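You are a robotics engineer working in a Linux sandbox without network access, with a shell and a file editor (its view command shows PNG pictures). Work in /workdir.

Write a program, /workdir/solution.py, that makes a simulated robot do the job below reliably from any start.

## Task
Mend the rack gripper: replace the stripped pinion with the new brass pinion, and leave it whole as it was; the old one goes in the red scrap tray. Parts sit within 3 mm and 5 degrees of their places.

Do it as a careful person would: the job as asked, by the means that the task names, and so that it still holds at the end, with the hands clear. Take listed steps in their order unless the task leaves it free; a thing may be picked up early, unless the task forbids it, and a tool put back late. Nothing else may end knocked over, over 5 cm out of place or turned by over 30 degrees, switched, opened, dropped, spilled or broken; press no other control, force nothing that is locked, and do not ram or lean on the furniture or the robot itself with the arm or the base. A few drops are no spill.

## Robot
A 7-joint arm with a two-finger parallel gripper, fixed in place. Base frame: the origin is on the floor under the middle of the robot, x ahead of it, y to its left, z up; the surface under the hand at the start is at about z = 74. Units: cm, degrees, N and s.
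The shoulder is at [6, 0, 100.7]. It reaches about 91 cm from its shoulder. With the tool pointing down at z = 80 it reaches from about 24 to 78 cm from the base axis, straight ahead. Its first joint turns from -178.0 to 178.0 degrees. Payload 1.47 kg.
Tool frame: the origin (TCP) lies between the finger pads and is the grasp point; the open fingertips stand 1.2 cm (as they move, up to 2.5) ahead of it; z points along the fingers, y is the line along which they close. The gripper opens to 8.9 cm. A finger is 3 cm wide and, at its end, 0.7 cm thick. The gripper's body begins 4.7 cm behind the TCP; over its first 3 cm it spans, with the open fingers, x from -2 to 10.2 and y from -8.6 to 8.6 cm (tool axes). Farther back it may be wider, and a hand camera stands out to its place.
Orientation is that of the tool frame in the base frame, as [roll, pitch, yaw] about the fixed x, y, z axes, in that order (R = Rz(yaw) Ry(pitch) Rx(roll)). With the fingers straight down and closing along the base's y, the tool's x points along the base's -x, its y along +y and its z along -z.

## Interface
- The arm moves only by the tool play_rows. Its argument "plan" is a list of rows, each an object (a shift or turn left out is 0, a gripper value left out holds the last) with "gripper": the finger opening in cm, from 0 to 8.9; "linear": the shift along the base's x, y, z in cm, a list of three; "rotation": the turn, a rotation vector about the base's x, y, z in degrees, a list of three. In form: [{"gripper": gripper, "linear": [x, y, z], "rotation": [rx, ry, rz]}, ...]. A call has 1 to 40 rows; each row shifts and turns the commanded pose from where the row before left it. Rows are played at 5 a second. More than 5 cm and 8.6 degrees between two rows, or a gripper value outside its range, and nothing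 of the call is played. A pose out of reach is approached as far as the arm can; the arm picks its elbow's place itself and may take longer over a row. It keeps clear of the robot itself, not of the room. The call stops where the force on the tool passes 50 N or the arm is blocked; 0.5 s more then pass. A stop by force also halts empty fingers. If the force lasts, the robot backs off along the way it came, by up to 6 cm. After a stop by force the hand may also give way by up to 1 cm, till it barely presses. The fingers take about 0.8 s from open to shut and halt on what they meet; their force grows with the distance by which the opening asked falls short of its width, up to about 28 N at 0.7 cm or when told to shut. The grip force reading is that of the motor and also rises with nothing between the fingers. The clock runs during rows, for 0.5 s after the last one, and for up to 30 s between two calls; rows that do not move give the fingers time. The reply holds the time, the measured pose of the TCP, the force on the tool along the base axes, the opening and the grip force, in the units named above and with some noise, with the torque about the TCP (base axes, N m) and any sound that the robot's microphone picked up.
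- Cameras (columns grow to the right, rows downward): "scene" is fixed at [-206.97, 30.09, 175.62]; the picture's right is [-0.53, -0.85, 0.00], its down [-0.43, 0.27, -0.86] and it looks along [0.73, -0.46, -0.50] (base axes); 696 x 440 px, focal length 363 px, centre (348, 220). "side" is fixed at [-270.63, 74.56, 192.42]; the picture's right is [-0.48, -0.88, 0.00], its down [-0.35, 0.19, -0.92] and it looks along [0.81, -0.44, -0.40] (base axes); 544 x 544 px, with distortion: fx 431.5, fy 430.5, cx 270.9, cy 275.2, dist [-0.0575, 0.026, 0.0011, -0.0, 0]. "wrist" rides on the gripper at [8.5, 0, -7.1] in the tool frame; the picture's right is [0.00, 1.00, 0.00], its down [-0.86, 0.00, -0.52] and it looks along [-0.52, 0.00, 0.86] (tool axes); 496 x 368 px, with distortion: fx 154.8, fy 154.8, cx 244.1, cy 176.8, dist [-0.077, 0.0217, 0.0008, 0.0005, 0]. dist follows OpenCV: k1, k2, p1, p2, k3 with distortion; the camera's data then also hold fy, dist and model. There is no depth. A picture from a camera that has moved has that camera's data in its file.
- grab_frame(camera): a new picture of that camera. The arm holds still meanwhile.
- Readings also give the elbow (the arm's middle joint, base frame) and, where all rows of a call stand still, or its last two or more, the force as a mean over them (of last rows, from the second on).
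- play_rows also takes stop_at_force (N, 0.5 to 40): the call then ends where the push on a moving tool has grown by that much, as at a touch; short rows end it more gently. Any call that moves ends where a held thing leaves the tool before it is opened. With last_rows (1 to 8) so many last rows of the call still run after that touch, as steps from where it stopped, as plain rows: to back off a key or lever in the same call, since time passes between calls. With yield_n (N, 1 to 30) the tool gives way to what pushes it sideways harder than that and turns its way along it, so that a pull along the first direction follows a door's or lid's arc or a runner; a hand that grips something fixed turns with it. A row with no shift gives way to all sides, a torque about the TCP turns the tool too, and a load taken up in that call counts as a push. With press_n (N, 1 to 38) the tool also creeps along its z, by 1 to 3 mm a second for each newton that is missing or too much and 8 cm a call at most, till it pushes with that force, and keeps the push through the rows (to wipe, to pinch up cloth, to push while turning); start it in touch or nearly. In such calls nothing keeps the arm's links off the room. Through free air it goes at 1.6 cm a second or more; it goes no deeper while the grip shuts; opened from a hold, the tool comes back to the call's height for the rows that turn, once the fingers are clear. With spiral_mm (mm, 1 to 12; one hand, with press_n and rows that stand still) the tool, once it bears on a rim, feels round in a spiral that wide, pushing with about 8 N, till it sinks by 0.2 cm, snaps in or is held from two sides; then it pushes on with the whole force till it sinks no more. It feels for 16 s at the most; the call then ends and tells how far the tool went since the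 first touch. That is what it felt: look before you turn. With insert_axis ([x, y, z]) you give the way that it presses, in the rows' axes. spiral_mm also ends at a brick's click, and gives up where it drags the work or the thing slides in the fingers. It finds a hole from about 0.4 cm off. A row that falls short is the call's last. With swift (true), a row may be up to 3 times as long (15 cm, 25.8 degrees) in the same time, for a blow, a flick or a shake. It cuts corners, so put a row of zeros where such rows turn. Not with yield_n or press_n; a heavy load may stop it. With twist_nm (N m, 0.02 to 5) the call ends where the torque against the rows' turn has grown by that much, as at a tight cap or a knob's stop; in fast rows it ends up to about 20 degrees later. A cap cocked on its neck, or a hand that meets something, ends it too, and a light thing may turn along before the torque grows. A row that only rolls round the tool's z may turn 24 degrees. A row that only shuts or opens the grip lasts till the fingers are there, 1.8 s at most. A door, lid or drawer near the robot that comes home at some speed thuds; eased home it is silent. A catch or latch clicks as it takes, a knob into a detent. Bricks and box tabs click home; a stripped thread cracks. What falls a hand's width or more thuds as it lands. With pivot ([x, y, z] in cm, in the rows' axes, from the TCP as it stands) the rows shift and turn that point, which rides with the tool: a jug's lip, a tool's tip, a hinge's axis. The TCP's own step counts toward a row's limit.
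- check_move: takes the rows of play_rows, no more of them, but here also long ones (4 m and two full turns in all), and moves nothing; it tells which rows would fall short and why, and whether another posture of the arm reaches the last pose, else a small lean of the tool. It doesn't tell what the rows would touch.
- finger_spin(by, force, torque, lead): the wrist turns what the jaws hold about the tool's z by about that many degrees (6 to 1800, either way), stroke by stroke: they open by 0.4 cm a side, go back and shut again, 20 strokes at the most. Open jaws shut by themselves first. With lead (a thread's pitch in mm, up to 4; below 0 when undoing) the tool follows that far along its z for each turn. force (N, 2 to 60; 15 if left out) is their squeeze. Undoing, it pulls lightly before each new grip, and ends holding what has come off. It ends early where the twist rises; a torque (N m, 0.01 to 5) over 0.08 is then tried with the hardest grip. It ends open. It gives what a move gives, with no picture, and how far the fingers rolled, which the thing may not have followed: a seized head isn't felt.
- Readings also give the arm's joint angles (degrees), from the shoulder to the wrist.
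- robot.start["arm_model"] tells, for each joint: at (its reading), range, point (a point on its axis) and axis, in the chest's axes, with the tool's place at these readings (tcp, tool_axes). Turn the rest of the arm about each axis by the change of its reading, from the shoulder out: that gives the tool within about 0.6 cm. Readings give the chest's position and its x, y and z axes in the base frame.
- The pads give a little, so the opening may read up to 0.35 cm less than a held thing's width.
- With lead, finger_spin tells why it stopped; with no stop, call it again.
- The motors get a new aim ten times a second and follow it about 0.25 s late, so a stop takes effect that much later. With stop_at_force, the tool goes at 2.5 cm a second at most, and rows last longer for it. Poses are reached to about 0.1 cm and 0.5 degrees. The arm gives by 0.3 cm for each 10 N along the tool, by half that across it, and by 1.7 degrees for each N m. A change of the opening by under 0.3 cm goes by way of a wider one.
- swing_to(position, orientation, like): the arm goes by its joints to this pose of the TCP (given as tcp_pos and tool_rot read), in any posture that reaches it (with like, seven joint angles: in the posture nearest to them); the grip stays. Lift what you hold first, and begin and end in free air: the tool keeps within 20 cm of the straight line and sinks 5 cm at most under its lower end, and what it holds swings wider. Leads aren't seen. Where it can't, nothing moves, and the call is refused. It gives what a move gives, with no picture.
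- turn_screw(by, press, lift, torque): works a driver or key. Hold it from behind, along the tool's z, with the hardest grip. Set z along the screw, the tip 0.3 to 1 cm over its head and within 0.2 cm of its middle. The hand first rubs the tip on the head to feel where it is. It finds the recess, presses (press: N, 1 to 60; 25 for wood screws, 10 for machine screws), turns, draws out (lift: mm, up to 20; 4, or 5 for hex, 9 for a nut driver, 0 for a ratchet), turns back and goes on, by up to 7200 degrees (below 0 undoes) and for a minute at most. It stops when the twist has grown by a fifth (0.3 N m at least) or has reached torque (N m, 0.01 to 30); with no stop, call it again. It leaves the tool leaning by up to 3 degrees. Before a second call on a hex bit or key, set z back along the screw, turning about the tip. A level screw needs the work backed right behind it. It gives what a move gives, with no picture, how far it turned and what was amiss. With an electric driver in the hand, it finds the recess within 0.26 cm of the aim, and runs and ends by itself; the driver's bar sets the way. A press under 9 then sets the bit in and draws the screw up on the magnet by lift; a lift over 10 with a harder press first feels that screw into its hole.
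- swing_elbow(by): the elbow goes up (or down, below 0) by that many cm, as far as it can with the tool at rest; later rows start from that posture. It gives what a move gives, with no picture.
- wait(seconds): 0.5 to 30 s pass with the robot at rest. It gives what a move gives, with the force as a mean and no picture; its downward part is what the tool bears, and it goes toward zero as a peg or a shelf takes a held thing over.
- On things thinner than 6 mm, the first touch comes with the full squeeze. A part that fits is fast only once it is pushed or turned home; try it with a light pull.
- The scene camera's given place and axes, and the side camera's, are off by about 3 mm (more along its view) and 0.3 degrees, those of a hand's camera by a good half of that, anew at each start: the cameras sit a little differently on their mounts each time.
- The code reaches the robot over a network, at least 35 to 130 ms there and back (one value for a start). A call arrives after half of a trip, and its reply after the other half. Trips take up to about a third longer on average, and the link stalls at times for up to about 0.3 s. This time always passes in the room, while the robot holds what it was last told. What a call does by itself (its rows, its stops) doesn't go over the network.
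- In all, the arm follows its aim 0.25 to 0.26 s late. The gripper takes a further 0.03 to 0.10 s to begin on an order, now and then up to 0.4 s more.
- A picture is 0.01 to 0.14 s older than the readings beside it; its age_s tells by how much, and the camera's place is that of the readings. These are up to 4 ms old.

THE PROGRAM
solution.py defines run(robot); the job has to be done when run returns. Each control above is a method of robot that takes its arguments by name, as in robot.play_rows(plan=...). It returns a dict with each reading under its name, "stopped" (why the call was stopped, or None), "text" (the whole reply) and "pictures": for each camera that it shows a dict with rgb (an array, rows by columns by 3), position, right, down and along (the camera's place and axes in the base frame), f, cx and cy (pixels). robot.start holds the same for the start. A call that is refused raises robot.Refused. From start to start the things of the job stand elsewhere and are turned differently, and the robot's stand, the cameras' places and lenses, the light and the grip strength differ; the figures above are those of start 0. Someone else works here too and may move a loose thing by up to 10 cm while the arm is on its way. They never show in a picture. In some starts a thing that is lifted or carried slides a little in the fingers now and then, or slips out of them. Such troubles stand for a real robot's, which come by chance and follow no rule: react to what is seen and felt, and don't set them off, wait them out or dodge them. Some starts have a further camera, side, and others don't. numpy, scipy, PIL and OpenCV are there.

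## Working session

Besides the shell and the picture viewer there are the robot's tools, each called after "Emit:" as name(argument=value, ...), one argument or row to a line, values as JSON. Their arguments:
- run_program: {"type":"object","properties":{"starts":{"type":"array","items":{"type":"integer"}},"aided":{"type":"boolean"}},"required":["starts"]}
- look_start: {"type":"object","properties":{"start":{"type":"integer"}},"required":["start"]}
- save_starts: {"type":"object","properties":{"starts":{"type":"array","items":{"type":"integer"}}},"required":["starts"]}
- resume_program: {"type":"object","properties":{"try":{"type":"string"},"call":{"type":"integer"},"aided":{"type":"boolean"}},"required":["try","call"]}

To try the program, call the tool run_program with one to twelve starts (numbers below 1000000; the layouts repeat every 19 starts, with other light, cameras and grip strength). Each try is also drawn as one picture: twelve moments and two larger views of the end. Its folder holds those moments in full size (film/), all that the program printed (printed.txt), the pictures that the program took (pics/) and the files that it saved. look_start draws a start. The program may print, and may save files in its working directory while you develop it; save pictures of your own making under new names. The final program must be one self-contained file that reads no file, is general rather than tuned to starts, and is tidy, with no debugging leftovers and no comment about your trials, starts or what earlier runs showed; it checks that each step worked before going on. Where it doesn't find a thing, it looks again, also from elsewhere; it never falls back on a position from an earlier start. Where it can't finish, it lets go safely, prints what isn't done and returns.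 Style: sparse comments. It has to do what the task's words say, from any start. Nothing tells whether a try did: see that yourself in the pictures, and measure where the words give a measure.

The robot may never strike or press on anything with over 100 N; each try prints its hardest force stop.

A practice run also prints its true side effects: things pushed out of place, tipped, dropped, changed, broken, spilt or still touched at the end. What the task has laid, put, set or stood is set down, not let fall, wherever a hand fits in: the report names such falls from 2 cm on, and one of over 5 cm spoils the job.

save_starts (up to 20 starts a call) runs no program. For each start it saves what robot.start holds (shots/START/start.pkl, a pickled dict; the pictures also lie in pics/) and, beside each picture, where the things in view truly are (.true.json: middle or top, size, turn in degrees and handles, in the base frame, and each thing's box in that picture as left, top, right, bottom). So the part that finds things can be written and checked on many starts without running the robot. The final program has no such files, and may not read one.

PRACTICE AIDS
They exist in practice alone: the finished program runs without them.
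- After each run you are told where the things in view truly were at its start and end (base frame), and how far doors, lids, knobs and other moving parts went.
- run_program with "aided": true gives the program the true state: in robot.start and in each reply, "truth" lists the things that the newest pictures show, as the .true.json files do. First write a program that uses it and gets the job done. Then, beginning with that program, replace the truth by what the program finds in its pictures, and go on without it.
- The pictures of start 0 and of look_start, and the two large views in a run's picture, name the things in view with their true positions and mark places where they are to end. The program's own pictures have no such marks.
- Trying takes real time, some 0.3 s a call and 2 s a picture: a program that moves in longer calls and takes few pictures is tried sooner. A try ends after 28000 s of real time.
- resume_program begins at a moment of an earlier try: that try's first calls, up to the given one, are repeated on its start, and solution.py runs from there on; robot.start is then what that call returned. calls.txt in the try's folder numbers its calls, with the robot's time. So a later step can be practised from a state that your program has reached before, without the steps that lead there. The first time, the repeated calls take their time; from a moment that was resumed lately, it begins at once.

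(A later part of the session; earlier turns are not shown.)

Emit:
run_program(
  starts=[57,58,59,62],
  aided=true,
)

```text
start 57: the program ran to its end; ended at 437 s after 221 calls; force stops 0; side effects: none; picture: runs/030_start57/film.png
truly, at the start (base frame, cm): brass pinion middle [31.4, 53.2, 75.0], turned 78.0 degrees; gear cover middle [37.3, 45.8, 80.3], turned -45.0 degrees; red scrap tray top [21.1, 56.4, 74.4], turned -45.0 degrees; grey gripper jaw middle [33.2, 49.0, 80.4], slid to 0.0 (shut 0.0, open 2.0); black gripper jaw middle [41.5, 42.6, 80.4], slid to 0.0 (shut 0.0, open 2.0); red scrap tray middle [21.1, 56.4, 75.4], turned -45.0 degrees; gripper leaflet middle [50.3, 59.2, 87.3], turned -45.0 degrees
truly, at the end (base frame, cm): gear cover middle [37.3, 45.8, 80.3], turned -45.0 degrees; stripped pinion middle [20.8, 56.7, 75.4], turned -30.0 degrees; red scrap tray top [21.1, 56.4, 74.4], turned -45.0 degrees; grey gripper jaw middle [33.2, 49.0, 80.4], slid to -0.0 (shut 0.0, open 2.0); black gripper jaw middle [41.5, 42.6, 80.4], slid to -0.0 (shut 0.0, open 2.0); gripper leaflet middle [50.3, 59.2, 87.3], turned -45.0 degrees; red scrap tray middle [21.1, 56.4, 75.4], turned -45.0 degrees
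truly, parts that move: grey gripper jaw slides from 0 (shut) to 20 (open) mm: 0 at the start, 0 to 0 on the way, -0 at the end; black gripper jaw slides from 0 (shut) to 20 (open) mm: 0 at the start, 0 to 0.3 on the way, -0 at the end
  TEST DROP cover at [37.43, 45.95, 85.98] up 0 rot 0 w 0.03
Trying to take the cover off: the cover slipped out of the fingers.
  pose cover pic 13 [37.4 46.  80.7] tilt 3 q 0.46 | true ([37.5, 46.0, 80.9], 0)
  pose cover pic 16 [29.8 35.5 74.8] tilt 0 q 0.91 | true ([29.8, 35.4, 74.8], 0)
  TEST DROP brass pinion at [37.14, 44.9, 87.25] up 0 rot 0 w 0.0
Trying to fit the brass pinion: the brass pinion slipped out of the fingers.
  pose brass pic 24 [34.6 48.1 80.4] tilt 79 q 0.69 | true ([34.8, 47.9, 79.6], 180)
  pose brass pic 27 [21.1 41.8 75. ] tilt 180 q 0.77 | true ([21.1, 41.7, 75.0], 180)
  pose brass pic 30 [16.4 42.8 75.2] tilt 90 q 0.94 | true ([16.4, 42.7, 75.3], 90)
  pose brass pic 33 [14.5 42.7 75. ] tilt 0 q 0.92 | true ([14.6, 42.7, 75.0], 0)
  teeth -0.8 clarity 0.80 rise 0.1
  held cover [-0.07  0.05 -0.06] -0.3
  cover rise -0.06 0.89
Done: the brass pinion is fitted, the cover is back on and the stripped pinion is in the tray.
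calls 221 pics 42 cpu 89 t 436.6 housing [37.33 45.84 73.96] 315.0 seat [37.42 45.79 79.46]

start 58: the program ran to its end; ended at 577 s after 279 calls; force stops 0; side effects: none; picture: runs/030_start58/film.png
truly, at the start (base frame, cm): brass pinion middle [35.9, 40.1, 75.0], turned -104.0 degrees; gear cover middle [30.3, 52.9, 80.3], turned -45.0 degrees; red scrap tray top [14.0, 63.5, 74.4], turned -45.0 degrees; red lead middle [55.6, 11.8, 74.3]
truly, at the end (base frame, cm): gear cover middle [30.3, 52.9, 80.3], turned -45.0 degrees; stripped pinion middle [14.1, 63.5, 75.5], turned 169.0 degrees; red scrap tray top [14.0, 63.6, 74.4], turned -45.0 degrees; grey gripper jaw middle [26.1, 56.1, 80.4], slid to -0.0 (shut 0.0, open 2.0); black gripper jaw middle [34.4, 49.7, 80.4], slid to -0.0 (shut 0.0, open 2.0); red scrap tray middle [14.0, 63.6, 75.4], turned -45.0 degrees; gripper leaflet middle [46.5, 79.0, 87.3], turned -56.0 degrees
truly, parts that move: black gripper jaw slides from 0 (shut) to 20 (open) mm: 0 at the start, 0 to 0 on the way, -0 at the end; grey gripper jaw slides from 0 (shut) to 20 (open) mm: 0 at the start, 0 to 0 on the way, -0 at the end
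  TEST DROP stripped pinion at [30.49, 52.82, 88.72] up 0 rot 0 w 0.01
Trying to put the stripped pinion in the tray: the stripped pinion slipped out of the fingers.
  pose strip pic 15 [31.3 51.3 79.8] tilt 119 q 0.78 | true ([31.3, 51.3, 79.7], 117)
  TEST DROP brass pinion at [29.93, 53.47, 89.7] up 0 rot 0 w 0.01
Trying to fit the brass pinion: the brass pinion slipped out of the fingers.
  pose brass pic 22 [27.7 56.5 79.7] tilt 8 q 0.64 | true ([27.4, 56.6, 79.5], 129)
  pose brass pic 25 [10.2 50.  75.1] tilt 118 q 0.77 | true ([10.2, 49.9, 75.1], 118)
  pose brass pic 28 [ 8.2 50.7 75. ] tilt 0 q 0.85 | true ([8.2, 50.7, 75.0], 0)
  teeth -0.8 clarity 0.77 rise 0.0
  held cover [-0.03 -0.06  0.01] -0.3
  TEST DROP cover at [30.4, 52.95, 85.54] up 0 rot 0 w 0.0
Trying to put the cover back: the cover slipped out of the fingers.
  pose cover pic 38 [30.2 53.  80.4] tilt 7 q 0.44 | true ([30.3, 52.9, 80.4], 0)
  pose cover pic 41 [21.4 44.  74.8] tilt 180 q 0.91 | true ([21.4, 43.8, 74.8], 0)
  pose cover pic 44 [20.  44.2 76.2] tilt 90 q 0.76 | true ([20.0, 44.0, 76.2], 90)
  pose cover pic 47 [21.2 43.  74.8] tilt 0 q 0.90 | true ([21.2, 42.8, 74.8], 0)
  held cover [-0.07 -0.    0.04] 0.4
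  cover rise -0.06 0.74
Done: the brass pinion is fitted, the cover is back on and the stripped pinion is in the tray.
calls 279 pics 52 cpu 130 t 577.2 housing [30.27 52.9  73.99] 315.0 seat [30.31 52.84 79.49]

start 59: the program ran to its end; ended at 378 s after 190 calls; force stops 0; side effects: none; picture: runs/030_start59/film.png
truly, at the start (base frame, cm): brass pinion middle [19.8, 43.9, 75.0], turned 98.0 degrees; gear cover middle [30.3, 52.9, 80.3], turned -45.0 degrees; red scrap tray top [14.0, 63.5, 74.4], turned -45.0 degrees; red scrap tray middle [14.0, 63.5, 75.4], turned -45.0 degrees; grey gripper jaw middle [26.1, 56.1, 80.4], slid to 0.0 (shut 0.0, open 2.0)
truly, at the end (base frame, cm): gear cover middle [30.3, 52.9, 80.3], turned -45.0 degrees; stripped pinion middle [14.8, 63.2, 75.5], turned -169.0 degrees; red scrap tray top [14.0, 63.5, 74.4], turned -45.0 degrees; grey gripper jaw middle [26.1, 56.1, 80.4], slid to -0.0 (shut 0.0, open 2.0); black gripper jaw middle [34.4, 49.7, 80.4], slid to -0.0 (shut 0.0, open 2.0); red scrap tray middle [14.0, 63.5, 75.4], turned -45.0 degrees; gripper leaflet middle [46.6, 76.4, 87.3], turned -30.0 degrees
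truly, parts that move: grey gripper jaw slides from 0 (shut) to 20 (open) mm: 0 at the start, 0 to 1.9 on the way, -0 at the end; black gripper jaw slides from 0 (shut) to 20 (open) mm: 0 at the start, 0 to 0.4 on the way, -0 at the end
  TEST DROP stripped pinion at [29.92, 52.73, 88.78] up 0 rot 0 w 0.0
Trying to put the stripped pinion in the tray: the stripped pinion slipped out of the fingers.
  pose strip pic 13 [32.5 50.1 79.9] tilt 118 q 0.88 | true ([32.5, 50.1, 79.7], 118)
  TEST DROP brass pinion at [30.01, 52.75, 87.24] up 0 rot 0 w 0.0
Trying to fit the brass pinion: the brass pinion slipped out of the fingers.
  pose brass pic 20 [29.2 54.1 79.8] tilt 95 q 0.48 | true ([28.9, 53.8, 80.1], 85)
  pose brass pic 23 [13.  47.7 75.2] tilt 118 q 0.87 | true ([13.0, 47.6, 75.1], 118)
  pose brass pic 26 [11.4 47.7 75.1] tilt 0 q 0.72 | true ([11.4, 47.7, 75.0], 0)
  teeth 0.0 clarity 0.76 rise 0.0
  held cover [-0.12 -0.    0.07] 0.1
  cover rise -0.19 0.84
Done: the brass pinion is fitted, the cover is back on and the stripped pinion is in the tray.
calls 190 pics 35 cpu 76 t 377.8 housing [30.27 52.89 74.05] 315.2 seat [30.34 52.84 79.55]

start 62: the program ran to its end; ended at 379 s after 205 calls; force stops 0; side effects: none; picture: runs/030_start62/film.png
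truly, at the start (base frame, cm): brass pinion middle [36.6, 41.9, 75.0], turned -154.0 degrees; gear cover middle [26.7, 49.4, 80.3], turned -45.0 degrees; stripped pinion middle [26.7, 49.4, 79.6], turned -45.0 degrees; red scrap tray top [10.5, 60.0, 74.4], turned -45.0 degrees; red lead middle [52.1, 8.2, 74.3]; red plug middle [57.7, 17.5, 74.6], turned -45.0 degrees; red plug middle [61.4, 13.9, 74.6], turned -45.0 degrees; white plug middle [64.8, 10.5, 74.6], turned -45.0 degrees; black gripper jaw middle [30.9, 46.2, 80.4], slid to 0.0 (shut 0.0, open 2.0)
truly, at the end (base frame, cm): gear cover middle [26.7, 49.4, 80.3], turned -44.0 degrees; stripped pinion middle [10.5, 60.8, 75.4], turned -8.0 degrees; red scrap tray top [10.5, 60.0, 74.4], turned -45.0 degrees; grey gripper jaw middle [22.6, 52.5, 80.4], slid to -0.0 (shut 0.0, open 2.0); black gripper jaw middle [30.9, 46.2, 80.4], slid to -0.0 (shut 0.0, open 2.0); gripper leaflet middle [36.1, 74.0, 87.3], turned -38.0 degrees; red scrap tray middle [10.5, 60.0, 75.4], turned -45.0 degrees
truly, parts that move: black gripper jaw slides from 0 (shut) to 20 (open) mm: 0 at the start, 0 to 0 on the way, -0 at the end; grey gripper jaw slides from 0 (shut) to 20 (open) mm: 0 at the start, 0 to 0 on the way, -0 at the end
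  TEST DROP cover at [26.53, 49.04, 85.93] up 0 rot 0 w 0.0
Trying to take the cover off: the cover slipped out of the fingers.
  pose cover pic 15 [26.6 49.4 80.6] tilt 16 q 0.13 | true ([26.7, 49.4, 80.4], 0)
  pose cover pic 17 [26.7 49.4 80.5] tilt 4 q 0.47 | true ([26.7, 49.4, 80.4], 0)
  pose cover pic 20 [17.5 40.5 74.8] tilt 0 q 0.91 | true ([17.5, 40.3, 74.8], 0)
  TEST DROP brass pinion at [26.57, 48.77, 89.73] up 0 rot 0 w 0.01
Trying to fit the brass pinion: the brass pinion slipped out of the fingers.
Trying to fit the brass pinion: the brass pinion slipped out of the fingers.
  pose brass pic 30 [37.6 48.3 75. ] tilt 0 q 0.59 | true ([37.7, 48.3, 75.0], 0)
Trying to fit the brass pinion: the brass pinion slipped out of the fingers.
  pose brass pic 35 [37.7 48.6 75. ] tilt 0 q 0.62 | true ([37.7, 48.5, 75.0], 0)
  teeth 0.1 clarity 0.77 rise 0.0
  held cover [-0.04  0.02 -0.01] 0.9
  cover rise -0.06 0.94
Done: the brass pinion is fitted, the cover is back on and the stripped pinion is in the tray.
calls 205 pics 44 cpu 78 t 379.1 housing [26.73 49.35 73.99] 315.1 seat [26.77 49.33 79.49]
```

```bash
cd /workdir && ls && wc -l src/*.py && cat build.sh && cat src/a_geo.py
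```

```text
aided.py
body.py
build.sh
core.py
data.py
ed.py
exp.sh
lg.sh
lib0.py
mont.py
pics
pics.py
poses.py
py.sh
runs
sheet.py
shots
solution.py
src
src_v1
src_v2
src_v3
start0
t1.py
t10.py
t11.py
t12.py
t13.py
t2.py
t3.py
t4.py
t5.py
t6.py
t7.py
t8.py
t9.py
tmp
vis0.py
  210 src/a_geo.py
  220 src/b_view.py
  292 src/c_find.py
  207 src/d_arm.py
  580 src/e_job.py
   79 src/z_dev.py
 1588 total
#!/bin/bash
cd /workdir; cat src/[a-y]_*.py > core.py
if [ "$1" = dev ]; then cat core.py src/z_dev.py | sed "s/^_DROPS = {}/_DROPS = dict($2)/" > solution.py; elif [ "$1" = final ]; then cp core.py solution.py; fi
"""Replace the stripped pinion of the rack gripper. Lengths are in cm, angles in degrees."""
from collections import namedtuple
from itertools import product

import cv2
import numpy as np
from scipy import ndimage, signal
from scipy.spatial.transform import Rotation

UP = np.array([0.0, 0.0, 1.0])
SHOULDER = np.array([6.0, 0.0, 100.7])
CAMERA = np.array([8.5, 0.0, -7.1])
CAMERA_AXES = Rotation.from_euler('xz', [-31.13, 90], degrees=True).as_matrix()
TABLE_ABOUT = 74.0

# Heights over the table, and the sizes of the loose parts.
FLOOR, WALL, TRAY_FLOOR = 4.6, 5.5, 0.4
COVER_HEIGHT, COVER_WIDTH, PINION_HEIGHT, HUB_WIDTH = 1.6, 5.3, 2.0, 1.5

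# How much wider than a part the fingers open, and the height of free travel over everything on the table.
SLACK, HIGH = 1.35, 32.0


def along(angle):
    return np.array([np.cos(np.radians(angle)), np.sin(np.radians(angle)), 0.0])


def at(point, z):
    return np.array([point[0], point[1], z], float)


def apart(a, b):
    return float(np.hypot(a[0] - b[0], a[1] - b[1]))


def wrap(angle, period=360):
    return (angle + period / 2) % period - period / 2


def ramp(x, low, high):
    return np.clip((x - low) / (high - low), 0, 1)


def level_grid(centre, half, step):
    line = np.arange(-round(half / step), round(half / step) + 1) * step
    return centre + np.stack(np.broadcast_arrays(line, line[:, None], 0.0), -1)


def turned(yaw, tip=0.0, spin=0.0):
    return Rotation.from_euler('ZYZ', [yaw, tip, spin], degrees=True).as_matrix()


def tool_axes(heading, tilt=0.0):
    """Fingers down and tilted toward the heading; the camera rides on the side away from it."""
    return turned(heading, 180 - tilt)


def tip_reach(opening):
    return float(np.interp(opening, [2.8, 4, 5.3, 7, 8.9], [2.5, 2.4, 2.2, 1.85, 1.2]))


def box(colour, x0, x1, y0, y1, z0, z1):
    return colour, np.array([x0, y0, z0], float), np.array([x1, y1, z1], float)


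def both(colour, x0, x1, y0, y1, z0, z1):
    """A box and its twin half a turn round."""
    return [box(colour, x0, x1, y0, y1, z0, z1), box(colour, -x1, -x0, -y1, -y0, z0, z1)]


def cover_boxes(z):
    return [box('dark', -2.2, 2.2, -2.65, 2.65, z + 1.3, z + COVER_HEIGHT)] + \
        both('dark', -2.2, 2.2, 2.0, 2.65, z, z + 1.3)


def hand_boxes(opening):
    y, tip = opening / 2, tip_reach(opening)
    return [box('hand', -2, 4, -6, 6, -8, -4.4)] + both('hand', -1.6, 1.6, y - .05, y + .9, -1, tip + .1) + \
        both('hand', -1.6, 1.6, y - .05, y + 1.4, -2, .6) + both('hand', -1.8, 1.8, y - .05, y + 1.9, -5, -1.5) + \
        both('hand', -1.8, 1.8, y, y + 4.8, -6, -2.9)


HOUSING = [box('orange', -4.55, 4.55, -2.63, 2.63, 3.9, FLOOR), *both('orange', -4.55, 4.55, 1.98, 2.63, FLOOR, WALL),
           *both('rack', -2.1, 6.9, 1.4, 1.95, FLOOR, 5.45), *both('rack', -2.0, 3.8, 1.1, 1.4, FLOOR, 5.45),
           *both('rack', 5.55, 6.9, -1.0, 1.95, FLOOR, 6.2), *both('rack', 5.55, 6.9, -1.0, 1.0, FLOOR, 9.6),
           box('motor', -2.7, 2.7, -1.6, 1.6, 0, 3.9), box('motor', -2.2, 2.2, -2.2, 2.2, 0, 1.2),
           box('plate', -5.0, 5.0, -4.0, 4.0, 0, 0.6)]
CLOSED_HOUSING = HOUSING + cover_boxes(WALL)
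PINS = [box('pin', -0.3, 0.3, -0.3, 0.3, FLOOR, 6.4), *both('pin', 1.2, 1.8, 2.15, 2.5, WALL, 6.1),
        *both('pin', -1.8, -1.2, 2.15, 2.5, WALL, 6.1)]
COVER = cover_boxes(0)
TRAY = [box('red', -6, 6, -4.5, 4.5, 0, TRAY_FLOOR)] + both('red', -6, 6, 4.0, 4.5, 0, 2.8) + \
    both('red', 5.5, 6, -4.5, 4.5, 0, 2.8)


class Body:
    """Boxes at a place; the origin is the middle of the underside."""

    def __init__(self, boxes, origin, yaw=0.0, axes=None):
        self.boxes, self.origin, self.yaw = boxes, np.array(origin, float), float(yaw)
        self.axes = turned(yaw) if axes is None else axes
        self.low, self.high = (np.array([b[i] for b in boxes]).reshape(-1, 3) for i in (1, 2))

    def local(self, points):
        return (points - self.origin) @ self.axes

    def world(self, points):
        return points @ self.axes.T + self.origin

    def distance(self, points):
        p = self.local(points)[..., None, :]
        beyond = np.maximum(self.low - p, p - self.high)
        return (np.linalg.norm(np.maximum(beyond, 0), axis=-1) + np.minimum(beyond.max(-1), 0)).min(-1)

    def cast(self, eye, points):
        """Where each ray from the eye enters each box, as a share of the way to its point."""
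        start = self.local(eye)
        ray = (self.local(points) - start)[:, None, :] + 1e-9
        a, b = (self.low - start) / ray, (self.high - start) / ray
        enter, leave = np.minimum(a, b).max(-1), np.maximum(a, b).min(-1)
        return np.where((enter < leave) & (enter > 0), enter, np.inf)


def first_hit(bodies, eye, points):
    """Colour of the box that each ray meets first, and the share of the way at which it does."""
    depth = np.hstack([np.full((len(points), 1), 1e6)] + [body.cast(eye, points) for body in bodies])
    return np.array(['none'] + [b[0] for body in bodies for b in body.boxes])[depth.argmin(1)], depth.min(1)


def disc(radius, z0, z1):
    return np.array([radius * along(a) + z * UP for a in range(0, 360, 24) for z in (z0, z1)])


class Part:
    """A loose part, made of convex hulls about its middle, and how it lay when last seen."""
    hulls = rests = spins = ()

    def __init__(self, name, colour):
        self.name, self.colour, self.points = name, colour, np.vstack(self.hulls)
        self.boxes = [('dark', hull.min(0), hull.max(0)) for hull in self.hulls]
        self.centre, self.axes, self.last = None, np.eye(3), None
        self.fallen, self.missed = False, []

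    def stand(self, base, yaw=0.0):
        self.centre, self.axes, self.fallen = base + self.points[:, 2].max() * UP, turned(yaw), False

    def lose(self):
        self.last = self.last if self.centre is None else self.centre
        self.centre, self.fallen = None, True

    @property
    def base(self):
        return self.centre - self.points[:, 2].max() * self.axes[:, 2]

    @property
    def yaw(self):
        return float(np.degrees(np.arctan2(self.axes[1, 0], self.axes[0, 0])))

    @property
    def body(self):
        return Body(self.boxes, self.centre, axes=self.axes)

    def width(self, heading):
        return float(np.ptp(self.points @ self.axes.T @ along(heading + 90)))

    def skew(self, axis, heading):
        """Angle between one of the part's axes and the line along which the fingers close."""
        return np.degrees(np.arccos(min(1.0, abs(self.axes[:, axis] @ along(heading + 90)))))

    def righting(self, heading, tilt):
        """The tilt at which a hand that took it thus sets it down upright, or a quarter turn nearer to that."""
        up = self.axes[:, 2]
        lean = wrap(np.degrees(np.arctan2(up @ along(heading), up[2])) + 30) - 30
        goal = tilt + max(lean, -90)
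        return goal if self.skew(2, heading) > 70 and -61 < goal < 31 else tilt


class Cover(Part):
    hulls = [np.array(list(product(*(np.linspace(a, b, 2 + int((b - a) / 1.4)) for a, b in zip(low, high)))))
             for _, low, high in cover_boxes(-COVER_HEIGHT / 2)]
    rests = (0, 0), (180, 0), (90, 0), (90, 90)
    spins = range(0, 180, 20)
    size, grip_width, grip_height, symmetry = 2.0, COVER_WIDTH, 2.5, 180

    def grips(self):
        """Ways to hold it: heading, how poor a hold that is, width, the point held and how deep at most."""
        for axis, flaw in ((1, 0.0), (0, 0.6), (2, 0.6)):
            square = np.degrees(np.arctan2(self.axes[1, axis], self.axes[0, axis])) + 90
            for heading in square + np.array([0, 15, -15, 180, 195, 165]):
                skew = self.skew(axis, heading)
                if skew < 45:
                    yield heading, flaw + 0.05 * skew, self.width(heading), self.centre + 0.6 * UP, 1.8


class Pinion(Part):
    hulls = [disc(1.25, -1.0, -0.2), disc(HUB_WIDTH / 2, -0.2, 1.0)]
    rests = (0, 0), (180, 0), (90, 0), (118, 0)
    spins = (0,)
    size, grip_width, grip_height, symmetry = 1.0, HUB_WIDTH, 3.55, 30

    def grips(self):
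        axis = self.axes[:, 2]
        for heading in np.degrees(np.arctan2(axis[1], axis[0])) + np.arange(0, 360, 15):
            skew = self.skew(2, heading)
            width = max(self.width(heading) + 0.2, 2.6)
            yield heading, 0.04 * min(90 - skew, 20 + skew), width, self.centre - 0.6 * axis, 1.5
            if axis[2] > 0.9:
                yield heading, 0.04 * (90 - skew), HUB_WIDTH, self.centre + 0.7 * axis, 0.6
```

```bash
cd /workdir && cat src/b_view.py
```

```text
class Camera:
    """What all wrist pictures share: the errors of the given camera pose and the colour of the table."""

    def __init__(self):
        self.mount, self.drift = np.zeros(6), np.zeros(6)
        self.rows, self.errors = [np.eye(3, 6)], [np.zeros((3, 2))]
        self.wood = np.array([0.16, 0.24])
        self.balanced = False

    def compare(self, eye, given, tcp, axes):
        """The camera is rigid on the hand, so whatever of its pose does not turn with the hand is an error."""
        turn = Rotation.from_matrix(given @ (axes @ CAMERA_AXES).T).as_rotvec(degrees=True)
        self.rows.append(np.hstack([axes, np.eye(3)]))
        self.errors.append(np.stack([eye - tcp - axes @ CAMERA, turn], 1))
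        self.drift = np.linalg.lstsq(np.vstack(self.rows), np.vstack(self.errors), rcond=None)[0][3:].T.ravel()

    def balance(self, red, yellow, bright):
        wood = self.wood
        for radius in (0.12, 0.08, 0.06, 0.05):
            near = (np.hypot(red - wood[0], yellow - wood[1]) < radius) & (bright > 120)
            if near.sum() < 5000:
                return
            wood = np.array([np.median(red[near]), np.median(yellow[near])])
        self.wood, self.balanced = wood, True


class View:
    def __init__(self, camera, picture, tcp, axes, opening):
        self.camera, self.picture = camera, picture
        self.hand = Body(hand_boxes(opening), tcp, axes=axes)
        self.rgb = picture['rgb'].astype(np.float32)
        self.given = np.stack([picture[k] for k in ('right', 'down', 'along')], 1).astype(float)
        camera.compare(picture['position'], self.given, tcp, axes)
        self.maps = self.classify()

    def classify(self):
        smooth = cv2.GaussianBlur(self.rgb, (0, 0), 0.6)
        log = np.log(smooth + 5)
        red, yellow, bright = log[..., 0] - log[..., 1], log[..., 1] - log[..., 2], smooth.max(2)
        if not self.camera.balanced:
            self.camera.balance(red[:280], yellow[:280], bright[:280])
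        red, yellow = red - np.float32(self.camera.wood[0]), yellow - np.float32(self.camera.wood[1])
        plain = ramp(yellow, -0.04, -0.12) * ramp(red, 0.15, 0.0)
        warm = np.maximum(ramp(red, -0.16, -0.08) * ramp(bright, 25, 45), ramp(bright, 235, 250))
        brass = warm * ramp(yellow - red, 0.08, 0.26) * ramp(red, 0.6, 0.45)
        wood = ramp(yellow, -0.12, -0.07) * ramp(red, -0.11, -0.07) * ramp(red, 0.24, 0.16) \
            * ramp(yellow - red, -0.12, -0.06) * ramp(yellow - red, 0.24, 0.16) * ramp(bright, 40, 55)
        dark = np.maximum(plain * ramp(bright, 135, 85), ramp(bright, 45, 25))
        level = float(np.percentile(np.append(bright[wood > 0.5], 160), 70))
        black = ramp(bright, 0.43 * level, 0.33 * level) * ramp(red, 0.35, 0.2)
        black = (black + cv2.dilate(black, np.ones((3, 3)))) / 2
        return {
            'orange': ramp(red, 0.2, 0.45) * ramp(yellow, 0.1, 0.3) * ramp(bright, 35, 60),
            'red': ramp(red - 0.7 * np.minimum(yellow, 0), 0.3, 0.6) * ramp(yellow, 0.25, 0.1),
            'dark': dark,
            'black': black,
            'pale': np.maximum(plain * ramp(yellow + 0.4 * red, -0.09, -0.15) * (0.5 + ramp(bright, 50, 90) / 2),
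                               ramp(bright, 45, 25) / 2),
            'untinted': ramp(red, 0.28, 0.1),
            'brass': brass,
            'yellow': np.maximum(brass, warm * ramp(yellow, 0.1, 0.32)),
            'wood': wood,
            'glare': ramp(smooth[..., 1], 185, 215),
            'light': log[..., :2].mean(2),
        }

    def pose(self, mount=None):
        mount = self.camera.mount if mount is None else mount
        drift = self.camera.drift
        undo, lean = Rotation.from_rotvec([-drift[3:], mount[3:]], degrees=True).as_matrix()
        return self.picture['position'] - drift[:3] + self.given @ mount[:3], undo @ self.given @ lean

    @property
    def eye(self):
        return self.pose()[0]

    def project(self, points, mount=None):
        eye, axes = self.pose(mount)
        p = (points - eye) @ axes
        depth = np.maximum(p[..., 2], 1e-3)
        x, y = np.clip(p[..., 0] / depth, -3, 3), np.clip(p[..., 1] / depth, -3, 3)
        pic = self.picture
        k1, k2, p1, p2, k3 = pic.get('dist', np.zeros(5))
        r = x * x + y * y
        scale = 1 + r * (k1 + r * (k2 + r * k3))
        return np.stack([pic['cx'] + pic['f'] * (x * scale + 2 * p1 * x * y + p2 * (r + 2 * x * x)),
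                         pic['cy'] + pic.get('fy', pic['f']) * (y * scale + 2 * p2 * x * y + p1 * (r + 2 * y * y))], -1)

    def inside(self, pixels, margin=2):
        rows, columns = self.rgb.shape[:2]
        x, y = pixels[..., 0], pixels[..., 1]
        return (x > margin) & (x < columns - 1 - margin) & (y > margin) & (y < 0.76 * rows)

    def visible(self, points):
        flat = points.reshape(-1, 3)
        pixels = self.project(flat)
        seen = self.inside(pixels)
        low = seen & (pixels[:, 1] > self.picture['cy'] - 10)
        seen[low] = self.hand.cast(self.eye, flat[low]).min(1) > 1
        return seen.reshape(points.shape[:-1])

    def read(self, image, pixels):
        image = self.maps[image] if isinstance(image, str) else image
        q = pixels.reshape(-1, pixels.shape[-2], 2).astype(np.float32)
        values = cv2.remap(image, q, None, cv2.INTER_LINEAR, borderMode=cv2.BORDER_REPLICATE)
        return values.reshape(pixels.shape[:-1] + image.shape[2:])

    def sample(self, name, points):
        return self.read(name, self.project(points))

    def evidence(self, colour, points, bodies):
        """From -1 to 1 on a grid of points: whether a part of this colour shows there, among the known bodies.

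        Also gives the share of the way to each point at which one of the bodies stands."""
        hit, share = (a.reshape(points.shape[:2]) for a in first_hit(bodies, self.eye, points.reshape(-1, 3)))
        alike = ~np.isin(hit, ('none', 'orange', 'red'))
        if colour == 'brass':
            alike, seen, sure = hit != 'none', self.sample('yellow', points), self.sample('brass', points)
            doubtful = sure - (1 - sure) * (1 - 0.75 * seen)
        elif colour == 'pale':
            seen = np.where(ndimage.binary_erosion(hit != 'none'), *(self.sample(c, points) for c in ('untinted', 'pale')))
            doubtful = seen - 1
        else:
            dark, black = self.sample('dark', points), self.sample('black', points)
            alike, seen = alike & (hit != 'plate'), np.maximum(black, dark * np.where(hit == 'plate', 0.5, 1))
            doubtful = np.maximum(black, dark) - 1
        value = np.where(ndimage.binary_dilation(alike, iterations=2), doubtful, 2 * seen - 1)
        if colour != 'dark':
            value = np.where(value < 0, value * (1 - self.sample('glare', points)), value)
        return (self.visible(points) * value).astype('f'), share


def outline(body, view, colours, others=()):
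    """Points, directions and outward normals (body frame) of the outline that the view should show."""
    eye, found = body.local(view.eye), []
    for colour, low, high in body.boxes:
        if colour not in colours:
            continue
        for axis in range(3):
            j, k = (axis + 1) % 3, (axis + 2) % 3
            steps = np.arange(low[axis] + 0.2, high[axis] - 0.15, 0.25)
            for sj, sk in ((-1, -1), (-1, 1), (1, -1), (1, 1)):
                p = np.zeros((len(steps), 3))
                p[:, axis], p[:, j], p[:, k] = steps, high[j] if sj > 0 else low[j], high[k] if sk > 0 else low[k]
                if not len(p) or (sj * (eye[j] - p[0, j]) > 0) == (sk * (eye[k] - p[0, k]) > 0):
                    continue
                out = np.cross(np.eye(3)[axis], eye - p[0])
                out *= np.sign(sj * out[j] + sk * out[k]) / np.linalg.norm(out)
                found += [(colour, q, np.eye(3)[axis], out) for q in p]
    colour, point, tangent, out = (np.array(x) for x in zip(*found))
    bodies = [body, view.hand, *others]
    keep = view.inside(view.project(body.world(point)), 5)
    for shift in (0.03, 0.2):
        keep &= first_hit(bodies, view.eye, body.world(point - shift * out))[0] == colour
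        beyond = first_hit(bodies, view.eye, body.world(point + shift * out))[0]
        keep &= (beyond != colour) & (beyond != 'hand') & ((colour != 'dark') | ~np.isin(beyond, ('rack', 'motor')))
    return colour[keep], point[keep], tangent[keep], out[keep]


def trace(body, view, edges, reach):
    """Look across each outline point for the step out of its colour."""
    colour, point, tangent, out = edges
    pixel = view.project(body.world(point))
    run = view.project(body.world(point + 0.05 * tangent)) - pixel
    normal = run[:, ::-1] * [1, -1] / np.linalg.norm(run, axis=1)[:, None]
    normal *= np.sign(((view.project(body.world(point + 0.05 * out)) - pixel) * normal).sum(1))[:, None]
    steps = np.arange(-reach - 2.5, reach + 2.6, 0.25)
    lines = pixel[:, None] + steps[None, :, None] * normal[:, None]
    member = np.zeros(lines.shape[:2])
    for name in set(colour):
        member[colour == name] = view.read(name, lines[colour == name])
    slope = np.linalg.norm(ndimage.gaussian_filter1d(view.read(view.rgb, lines), 2.5, axis=1, order=1), axis=2) * 4
    drop = np.clip(member[:, :-16] - member[:, 16:], 0, 1)
    slope, steps = slope[:, 8:-8], steps[8:-8]
    peak = np.zeros(slope.shape, bool)
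    peak[:, 1:-1] = (slope[:, 1:-1] >= slope[:, :-2]) & (slope[:, 1:-1] > slope[:, 2:])
    best = (peak * slope * drop / (1 + (steps / reach) ** 2)).argmax(1).clip(1, len(steps) - 2)
    rows = np.arange(len(best))
    before, top, after = (slope[rows, best + i] for i in (-1, 0, 1))
    shift = steps[best] + 0.125 * (after - before) / np.maximum(2 * top - before - after, 1e-6)
    good = peak[rows, best] & (drop[rows, best] > 0.3) & (top > 4)
    return point[good], (pixel + shift[:, None] * normal)[good], normal[good]


def fit(body, views, colours, free=(5, 5, 0.01, 30), calibrate=False, reaches=(6, 3, 2), others=()):
    """Fit a body's outline to views. Gives the body and the share of its outline that was met.

    free is how far x, y, z and yaw may be off; calibrate also fits the camera's mount."""
    camera, first, share = views[0].camera, body, 0.0
    spread = np.r_[free, 0.3, np.array([0.2, 0.2, 0.3, 0.3, 0.3, 0.3]) * (1 if calibrate else 1e-4)]
    prior = np.r_[np.zeros(5), np.zeros(6) if calibrate else camera.mount]
    x = np.r_[np.zeros(5), camera.mount]

    def placed(x):
        return Body(first.boxes, first.origin + x[:3], first.yaw + x[3])

    def misses(x, traces):
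        body = placed(x)
        return np.concatenate([((view.project(body.world(p), x[5:]) - q) * n).sum(1) + x[4]
                               for view, (p, q, n) in traces])

    for reach in reaches:
        outlines = [(view, outline(body, view, colours, others)) for view in views]
        outlines = [(view, edges) for view, edges in outlines if len(edges[0]) > 3]
        traces = [(view, trace(body, view, edges, reach)) for view, edges in outlines]
        if sum(len(t[0]) for _, t in traces) < 10:
            return first, 0.0
        for _ in range(6):
            miss = misses(x, traces)
            slopes = np.stack([(misses(x + 1e-3 * e, traces) - miss) / 1e-3 for e in np.eye(11)], 1)
            weight = 1 / (1 + (miss / (reach / 5)) ** 2) / 0.6 ** 2
            x -= np.linalg.solve(slopes.T * weight @ slopes + np.diag(spread ** -2.0),
                                 slopes.T * weight @ miss + (x - prior) / spread ** 2)
        body = placed(x)
        if calibrate:
            camera.mount = x[5:].copy()
        share = (np.abs(misses(x, traces)) < 0.9).sum() / sum(len(edges[0]) for _, edges in outlines)
    return body, share
```

```bash
cd /workdir && cat src/c_find.py
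```

```text
class Sheet:
    """The colour classes of some views, laid flat on a level grid."""

    def __init__(self, views, centre, half, step):
        self.views, self.step, self.layers = views, step, {}
        line = np.arange(-half, half + step / 2, step)
        self.x, self.y = np.meshgrid(centre[0] + line, centre[1] + line)

    def layer(self, name, z):
        if (name, z) not in self.layers:
            points = np.stack([self.x, self.y, np.full(self.x.shape, z)], -1)
            total, weight = np.zeros(self.x.shape), np.zeros(self.x.shape)
            for view in self.views:
                ray = view.eye - points
                w = view.visible(points) * (ray[..., 2] / np.linalg.norm(ray, axis=-1)) ** 6
                total, weight = total + w * view.sample(name, points), weight + w
            seen = weight > 1e-2
            self.layers[name, z] = (seen * total / np.maximum(weight, 1e-2)).astype('f'), seen.astype('f')
        return self.layers[name, z]

    def mean(self, name, z, shape, size, yaw=0.0, least=0.6):
        """Mean of a class over a shape, for each place of it; unseen parts count as 0 below a least share."""
        line = np.arange(-int(size / self.step), int(size / self.step) + 1) * self.step
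        x, y = np.meshgrid(line, line)
        c, s, _ = along(yaw)
        kernel = shape(c * x + s * y, c * y - s * x).astype('f')
        total, seen = (cv2.filter2D(a, -1, kernel / kernel.sum(), borderType=cv2.BORDER_CONSTANT)
                       for a in self.layer(name, z))
        return np.clip(total / np.maximum(seen, least), 0, 1)

    def peaks(self, score, z, yaws=(0.0,), gap=4.0, count=4):
        scores = np.array([score(yaw) for yaw in yaws])
        best, found = scores.max(0), []
        for _ in range(count):
            i = np.unravel_index(best.argmax(), best.shape)
            found.append((float(best[i]), np.array([self.x[i], self.y[i], z]), yaws[scores[:, i[0], i[1]].argmax()]))
            best = np.where(np.hypot(self.x - self.x[i], self.y - self.y[i]) < gap, -1, best)
        return found


def ring(inner, outer):
    return lambda u, v: (np.hypot(u, v) >= inner) & (np.hypot(u, v) <= outer)


def patch(u0, u1, v0, v1):
    return lambda u, v: (u >= u0) & (u <= u1) & (v >= v0) & (v <= v1)


def border(u_half, v_half, width):
    def shape(u, v):
        beyond = np.maximum(abs(u) - u_half, abs(v) - v_half)
        return (beyond >= 0) & (beyond <= width)
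    return shape


def find_housing(view, table):
    """The real gripper stands on bare wood, unlike its pictures in the leaflet."""
    sheet = Sheet([view], view.eye, 40, 0.5)
    wood = sheet.mean('wood', table, ring(9, 13), 13)

    def score(yaw):
        ends = [sheet.mean('orange', table + 5, patch(2.5, 4.5, -2.6, 1), 6, yaw + half) for half in (0, 180)]
        cover = sheet.mean('dark', table + WALL + COVER_HEIGHT, patch(-2, 2, -2.4, 2.4), 4, yaw, 0.9)
        return np.sqrt(ends[0] * ends[1]) * cover * ramp(wood, 0.1, 0.6)

    best, merit = None, 0.06
    for value, place, yaw in sheet.peaks(score, table, range(0, 180, 10), gap=6, count=3):
        for turn in (0, -15, 15) if value > merit else ():
            body, share = fit(Body(CLOSED_HOUSING, place, yaw + turn), [view], ('orange', 'dark'), reaches=(4, 3, 2, 2))
            if share > 0.35 and value * share > merit:
                best, merit = body, value * share
    return best


def find_tray(views, centre, half, table):
    sheet = Sheet(views, centre, half, 0.5)

    def score(yaw):
        return (sheet.mean('red', table + 2, patch(-5.5, 5.5, -4, 4), 8, yaw, 0.5)
                - sheet.mean('red', table + 2, border(6.5, 5, 1.5), 11, yaw, 0.3))

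    fits = []
    for yaws in (range(0, 60, 10), range(60, 120, 10), range(120, 180, 10)):
        value, place, yaw = sheet.peaks(score, table, yaws, count=1)[0]
        if value > 0.6:
            fits.append(fit(Body(TRAY, place, yaw), views, ('red',), reaches=(6, 4, 3)))
    body, share = max(fits, key=lambda f: f[1], default=(None, 0))
    return body if share > 0.3 else None


def find_covers(views, centre, half, z):
    sheet = Sheet(views, centre, half, 0.3)

    def score(yaw):
        return (sheet.mean('dark', z + 1.2, patch(-2, 2, -2.45, 2.45), 4, yaw, 0.8)
                * (1 - sheet.mean('dark', z + 1.2, border(2.6, 3.05, 0.9), 6, yaw, 0.3))
                * ramp(sheet.mean('wood', z, border(3.2, 3.6, 1.5), 8, yaw, 0.3), 0.05, 0.5))

    return [Body(COVER, place, yaw) for value, place, yaw in sheet.peaks(score, z, range(0, 180, 10)) if value > 0.45]


def find_pinions(views, centre, half, z):
    sheet = Sheet(views, centre, half, 0.25)

    def score(_):
        return ((sheet.mean('brass', z + 1, ring(0, 1.1), 2) - sheet.mean('brass', z + 1, ring(2, 3), 3, least=0.3))
                * ramp(sheet.mean('wood', z, ring(2, 3.5), 4, least=0.3), 0.0, 0.4))

    return [place for value, place, _ in sheet.peaks(score, z, gap=3) if value > 0.12]


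def circles(centres, radii, count=24, z=0.0):
    spokes = np.stack([along(a) for a in np.arange(count) * 360 / count])
    return np.asarray(centres)[..., None, None, :] + np.array(radii)[:, None, None] * spokes + z * UP


def find_bore(view, guess, reach=0.6):
    """Middle of the dark bore in the bright end of a hub, at the guess's height, and its contrast."""
    best, contrast = np.array(guess, float), 0.0
    for half, step in ((reach, reach / 10), (0.08, 0.02)):
        centres = level_grid(best, half, step).reshape(-1, 3)
        bore = view.sample('light', circles(centres, (0.1, 0.22))).mean(1)
        face = view.sample('light', circles(centres, (0.45, 0.58))).mean(1)
        score = np.sqrt(np.abs(face - bore)) * np.sign(face - bore)
        score = score.mean(1)
        best, contrast = centres[score.argmax()], float(np.sign(score.max()) * score.max() ** 2)
    return best, contrast


def tooth_phase(view, base):
    """Direction of a tooth of the pinion standing at base, and how clearly twelve teeth show."""
    profile = view.sample('light', circles(base, (1.05, 1.15, 1.25), 144, 0.8)).mean(0)
    profile -= ndimage.uniform_filter1d(profile, 12, mode='wrap')
    wave = (profile * np.exp(2j * np.pi * np.arange(144) / 12)).mean()
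    return np.degrees(np.angle(wave)) / 12, float(abs(wave) * np.sqrt(2) / (profile.std() + 1e-6))


def pinion_on(shaft, views):
    """How clearly the teeth of an upright pinion show round the shaft, their direction, and how high it rides."""
    found = []
    for rise in np.arange(-0.1, 1.15, 0.1):
        phases, clarities = zip(*(tooth_phase(view, shaft + rise * UP) for view in views))
        found.append((np.mean(clarities), phases[0], max(rise, 0.0)))
    return max(found)


def find_blobs(part, view, bench, bodies, near, reach):
    """Places on the table, or on the housing (the first body), where the view shows a blob like the part.

    The clearest and nearest come first."""
    found, housing = [], bodies[0]
    for rise, half, step in ((1.0, 45, 0.4), (WALL + 0.7, 9, 0.15)):
        points = level_grid(housing.origin + rise * UP, half, step)
        borne = bench.lookup(bench.on_table, points, 0) if rise < WALL else housing.distance(points) < 2
        evidence, share = view.evidence(part.colour, points, bodies)
        evidence = np.maximum(evidence, 0) * ((1 - share) * np.linalg.norm(points - view.eye, axis=-1) < 1.2)
        score = np.maximum(*(ndimage.gaussian_filter(evidence, 0.6 * size / step)
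                             - 1.5 * ndimage.gaussian_filter(evidence, 2 * size / step) for size in (1.0, part.size)))
        score *= borne * (np.linalg.norm(points - near, axis=-1) < reach)
        peak = (score == ndimage.maximum_filter(score, int(4 / step))) & (score > (0.12 if rise < WALL else 0.04))
        found += list(zip(score[peak], points[peak]))
    return [place for _, place in sorted(found, key=lambda f: -f[0] / (1 + (apart(f[1], near) / 15) ** 2))]


class Support:
    """Distances from the table and the bodies, on a grid round a place."""
    STEP, HALF = 0.2, 40

    def __init__(self, place, table, bodies):
        level = level_grid(at(place, table - 1), self.HALF * self.STEP, self.STEP)
        self.corner, self.gaps = level[0, 0], []
        bodies = [body for body in bodies if body.distance(place) < 9]
        for height in np.arange(0, 14, self.STEP):
            gaps = [body.distance(level + height * UP) for body in bodies]
            self.gaps.append(np.min(gaps + [np.full(level.shape[:2], height - 1)], 0))
        self.gaps = np.array(self.gaps)

    def gap(self, points):
        index = (points - self.corner)[..., ::-1] / self.STEP
        return ndimage.map_coordinates(self.gaps, np.moveaxis(index, -1, 0), order=1, mode='nearest')

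    def flaw(self, part, centre, axes, slack=0.1):
        """How far a part so placed would sink into things or float over them."""
        gap = self.gap(centre[..., None, :] + part.points @ axes.T).min(-1)
        return np.maximum(np.maximum(-slack - gap, gap - 0.3 * part.size), 0)


Pane = namedtuple('Pane', 'eye frame points evidence share')


class Silhouettes:
    """The evidence for a part round a place, for each view on a pane square to its line of sight."""

    def __init__(self, part, views, place, bodies, step=0.1, half=55):
        self.part, self.place, self.step, self.half, self.panes = part, place, step, half, []
        self.bounds = [(colour, low - 0.1, high + 0.1) for colour, low, high in part.boxes]
        for view in views:
            ray = place - view.eye
            frame = turned(*np.degrees([np.arctan2(ray[1], ray[0]), np.arctan2(np.hypot(*ray[:2]), ray[2])]))
            points = place + level_grid(np.zeros(3), half * step, step) @ frame.T
            self.panes.append(Pane(view.eye, frame, points, *view.evidence(part.colour, points, bodies)))

    def pixels(self, pane, points):
        p = (points - pane.eye) @ pane.frame
        return p[:, :2] / p[:, 2:] * ((self.place - pane.eye) @ pane.frame[:, 2] / self.step) + self.half

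    def mask(self, pane, centre, axes):
        mask = np.zeros(pane.evidence.shape, np.uint8)
        for hull in self.part.hulls:
            corners = np.int32(8 * self.pixels(pane, centre + hull @ axes.T))
            cv2.fillConvexPoly(mask, cv2.convexHull(corners), 1, shift=3)
        return mask

    def covered(self, centre, axes):
        """The evidence within the part's silhouettes; it is 0 where a body would hide the part."""
        values, bounds = [], Body(self.bounds, centre, axes=axes)
        for pane in self.panes:
            inside = self.mask(pane, centre, axes) > 0
            value, share = pane.evidence[inside], pane.share[inside]
            body = share < 1.5
            if body.any():
                value[body] *= bounds.cast(pane.eye, pane.points[inside][body]).min(1) < share[body]
            values.append(value)
        return np.concatenate(values)

    def score(self, centre, axes):
        return float(self.covered(centre, axes).sum())

    def quality(self, centre, axes):
        """Share of the silhouettes that is filled, less the share of their surroundings that is."""
        values, spill = self.covered(centre, axes), []
        for pane in self.panes:
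            outer, inner = (cv2.dilate(self.mask(pane, centre, axes), np.ones((n, n))) for n in (19, 7))
            spill += list(np.maximum(pane.evidence[outer > inner], 0))
        return values.sum() / (1 + (0.2 + 0.8 * np.abs(values)).sum()) - 2 * sum(spill) / (len(spill) + 1)

    def search(self, attitudes, table, support):
        """Each attitude with the best place for it, the best of them first."""
        line = np.arange(-4, 4.1, 0.3)
        places = at(self.place, table) + np.array(list(product(line, line, np.arange(0.8, 9, 0.3))))
        places = places[support.gap(places) > -0.3]
        cells = [self.pixels(pane, places).round().astype(int).clip(0, 2 * self.half) @ [1, 2 * self.half + 1]
                 for pane in self.panes]
        lenient = [pane.evidence * np.where((pane.evidence < 0) & (pane.share < 1.2), 0.3, 1) for pane in self.panes]
        found = []
        for axes in attitudes:
            votes = sum(signal.fftconvolve(evidence, self.mask(pane, self.place, axes)[::-1, ::-1], 'same').take(cell)
                        for pane, evidence, cell in zip(self.panes, lenient, cells))
            top = np.argpartition(-votes, 100)[:100]
            flaws = 5 * self.part.size * support.flaw(self.part, places[top], axes, 0.3) / self.step ** 2
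            best = (votes[top] - flaws).argmax()
            found.append((self.score(places[top[best]], axes) - flaws[best], places[top[best]], axes))
        return [pose[1:] for pose in sorted(found, key=lambda f: -f[0])]

    def climb(self, poses, spread, keep, support=None):
        """Shake the best poses into a closer fit; spread holds the shifts and turns along the three axes."""
        def better(best, pose):
            value = self.score(*pose)
            if support and value > best[0]:
                value -= 1000 * self.part.size * support.flaw(self.part, *pose)
            return (value, *pose) if value > best[0] else best

        chance, scored = np.random.default_rng(0), [better([-np.inf], pose) for pose in poses]
        for count, size, rounds in ((keep, 1.0, 30), (keep // 3 + 1, 0.5, 60), (1, 0.2, 120)):
            scored = sorted(scored, key=lambda s: -s[0])[:count]
            for i in range(len(scored)):
                for step in chance.normal(size=(rounds, 6)) * (chance.random((rounds, 6)) < 0.6) * spread * size:
                    turn = Rotation.from_rotvec(step[3:], degrees=True).as_matrix()
                    scored[i] = better(scored[i], (scored[i][1] + step[:3], turn @ scored[i][2]))
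        return scored[0]


def find_pose(part, views, guess, table, bodies):
    """Middle and axes of a part near the guess, and how well they fit. Only beside a body can it lie askew."""
    support = Support(guess, table, bodies)
    attitudes = [turned(yaw, tip, spin) for tip in range(0, 181, 20) for spin in part.spins
                 for yaw in np.linspace(0, 360, 1 + int(17 * along(tip)[1]), endpoint=False)]
    rough = Silhouettes(part, views, guess, bodies, 0.25, 31).search(attitudes, table, support)
    middle = rough[0][0]
    shapes, found = Silhouettes(part, views, middle, bodies), []
    for tip, spin in part.rests:
        attitudes = [turned(yaw, tip, spin) for yaw in range(0, 360, 15)]
        place = at(middle, table - (part.points @ attitudes[0][2]).min())
        found.append(shapes.climb([(place, axes) for axes in attitudes], [0.3, 0.3, 0, 0, 0, 10], 6, support))
    if any(body.distance(middle) < 2 * part.size + 0.5 for body in bodies):
        seeds = [pose for pose in rough if np.linalg.norm(pose[0] - middle) < 2][:60]
        value, centre, axes = shapes.climb(seeds, [0.3] * 3 + [10] * 3, 24, support)
        found.append((value - 0.05 * abs(value), centre, axes))
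    _, centre, axes = max(found, key=lambda f: f[0])
    return centre, axes, Silhouettes(part, views, centre, bodies).quality(centre, axes)
```

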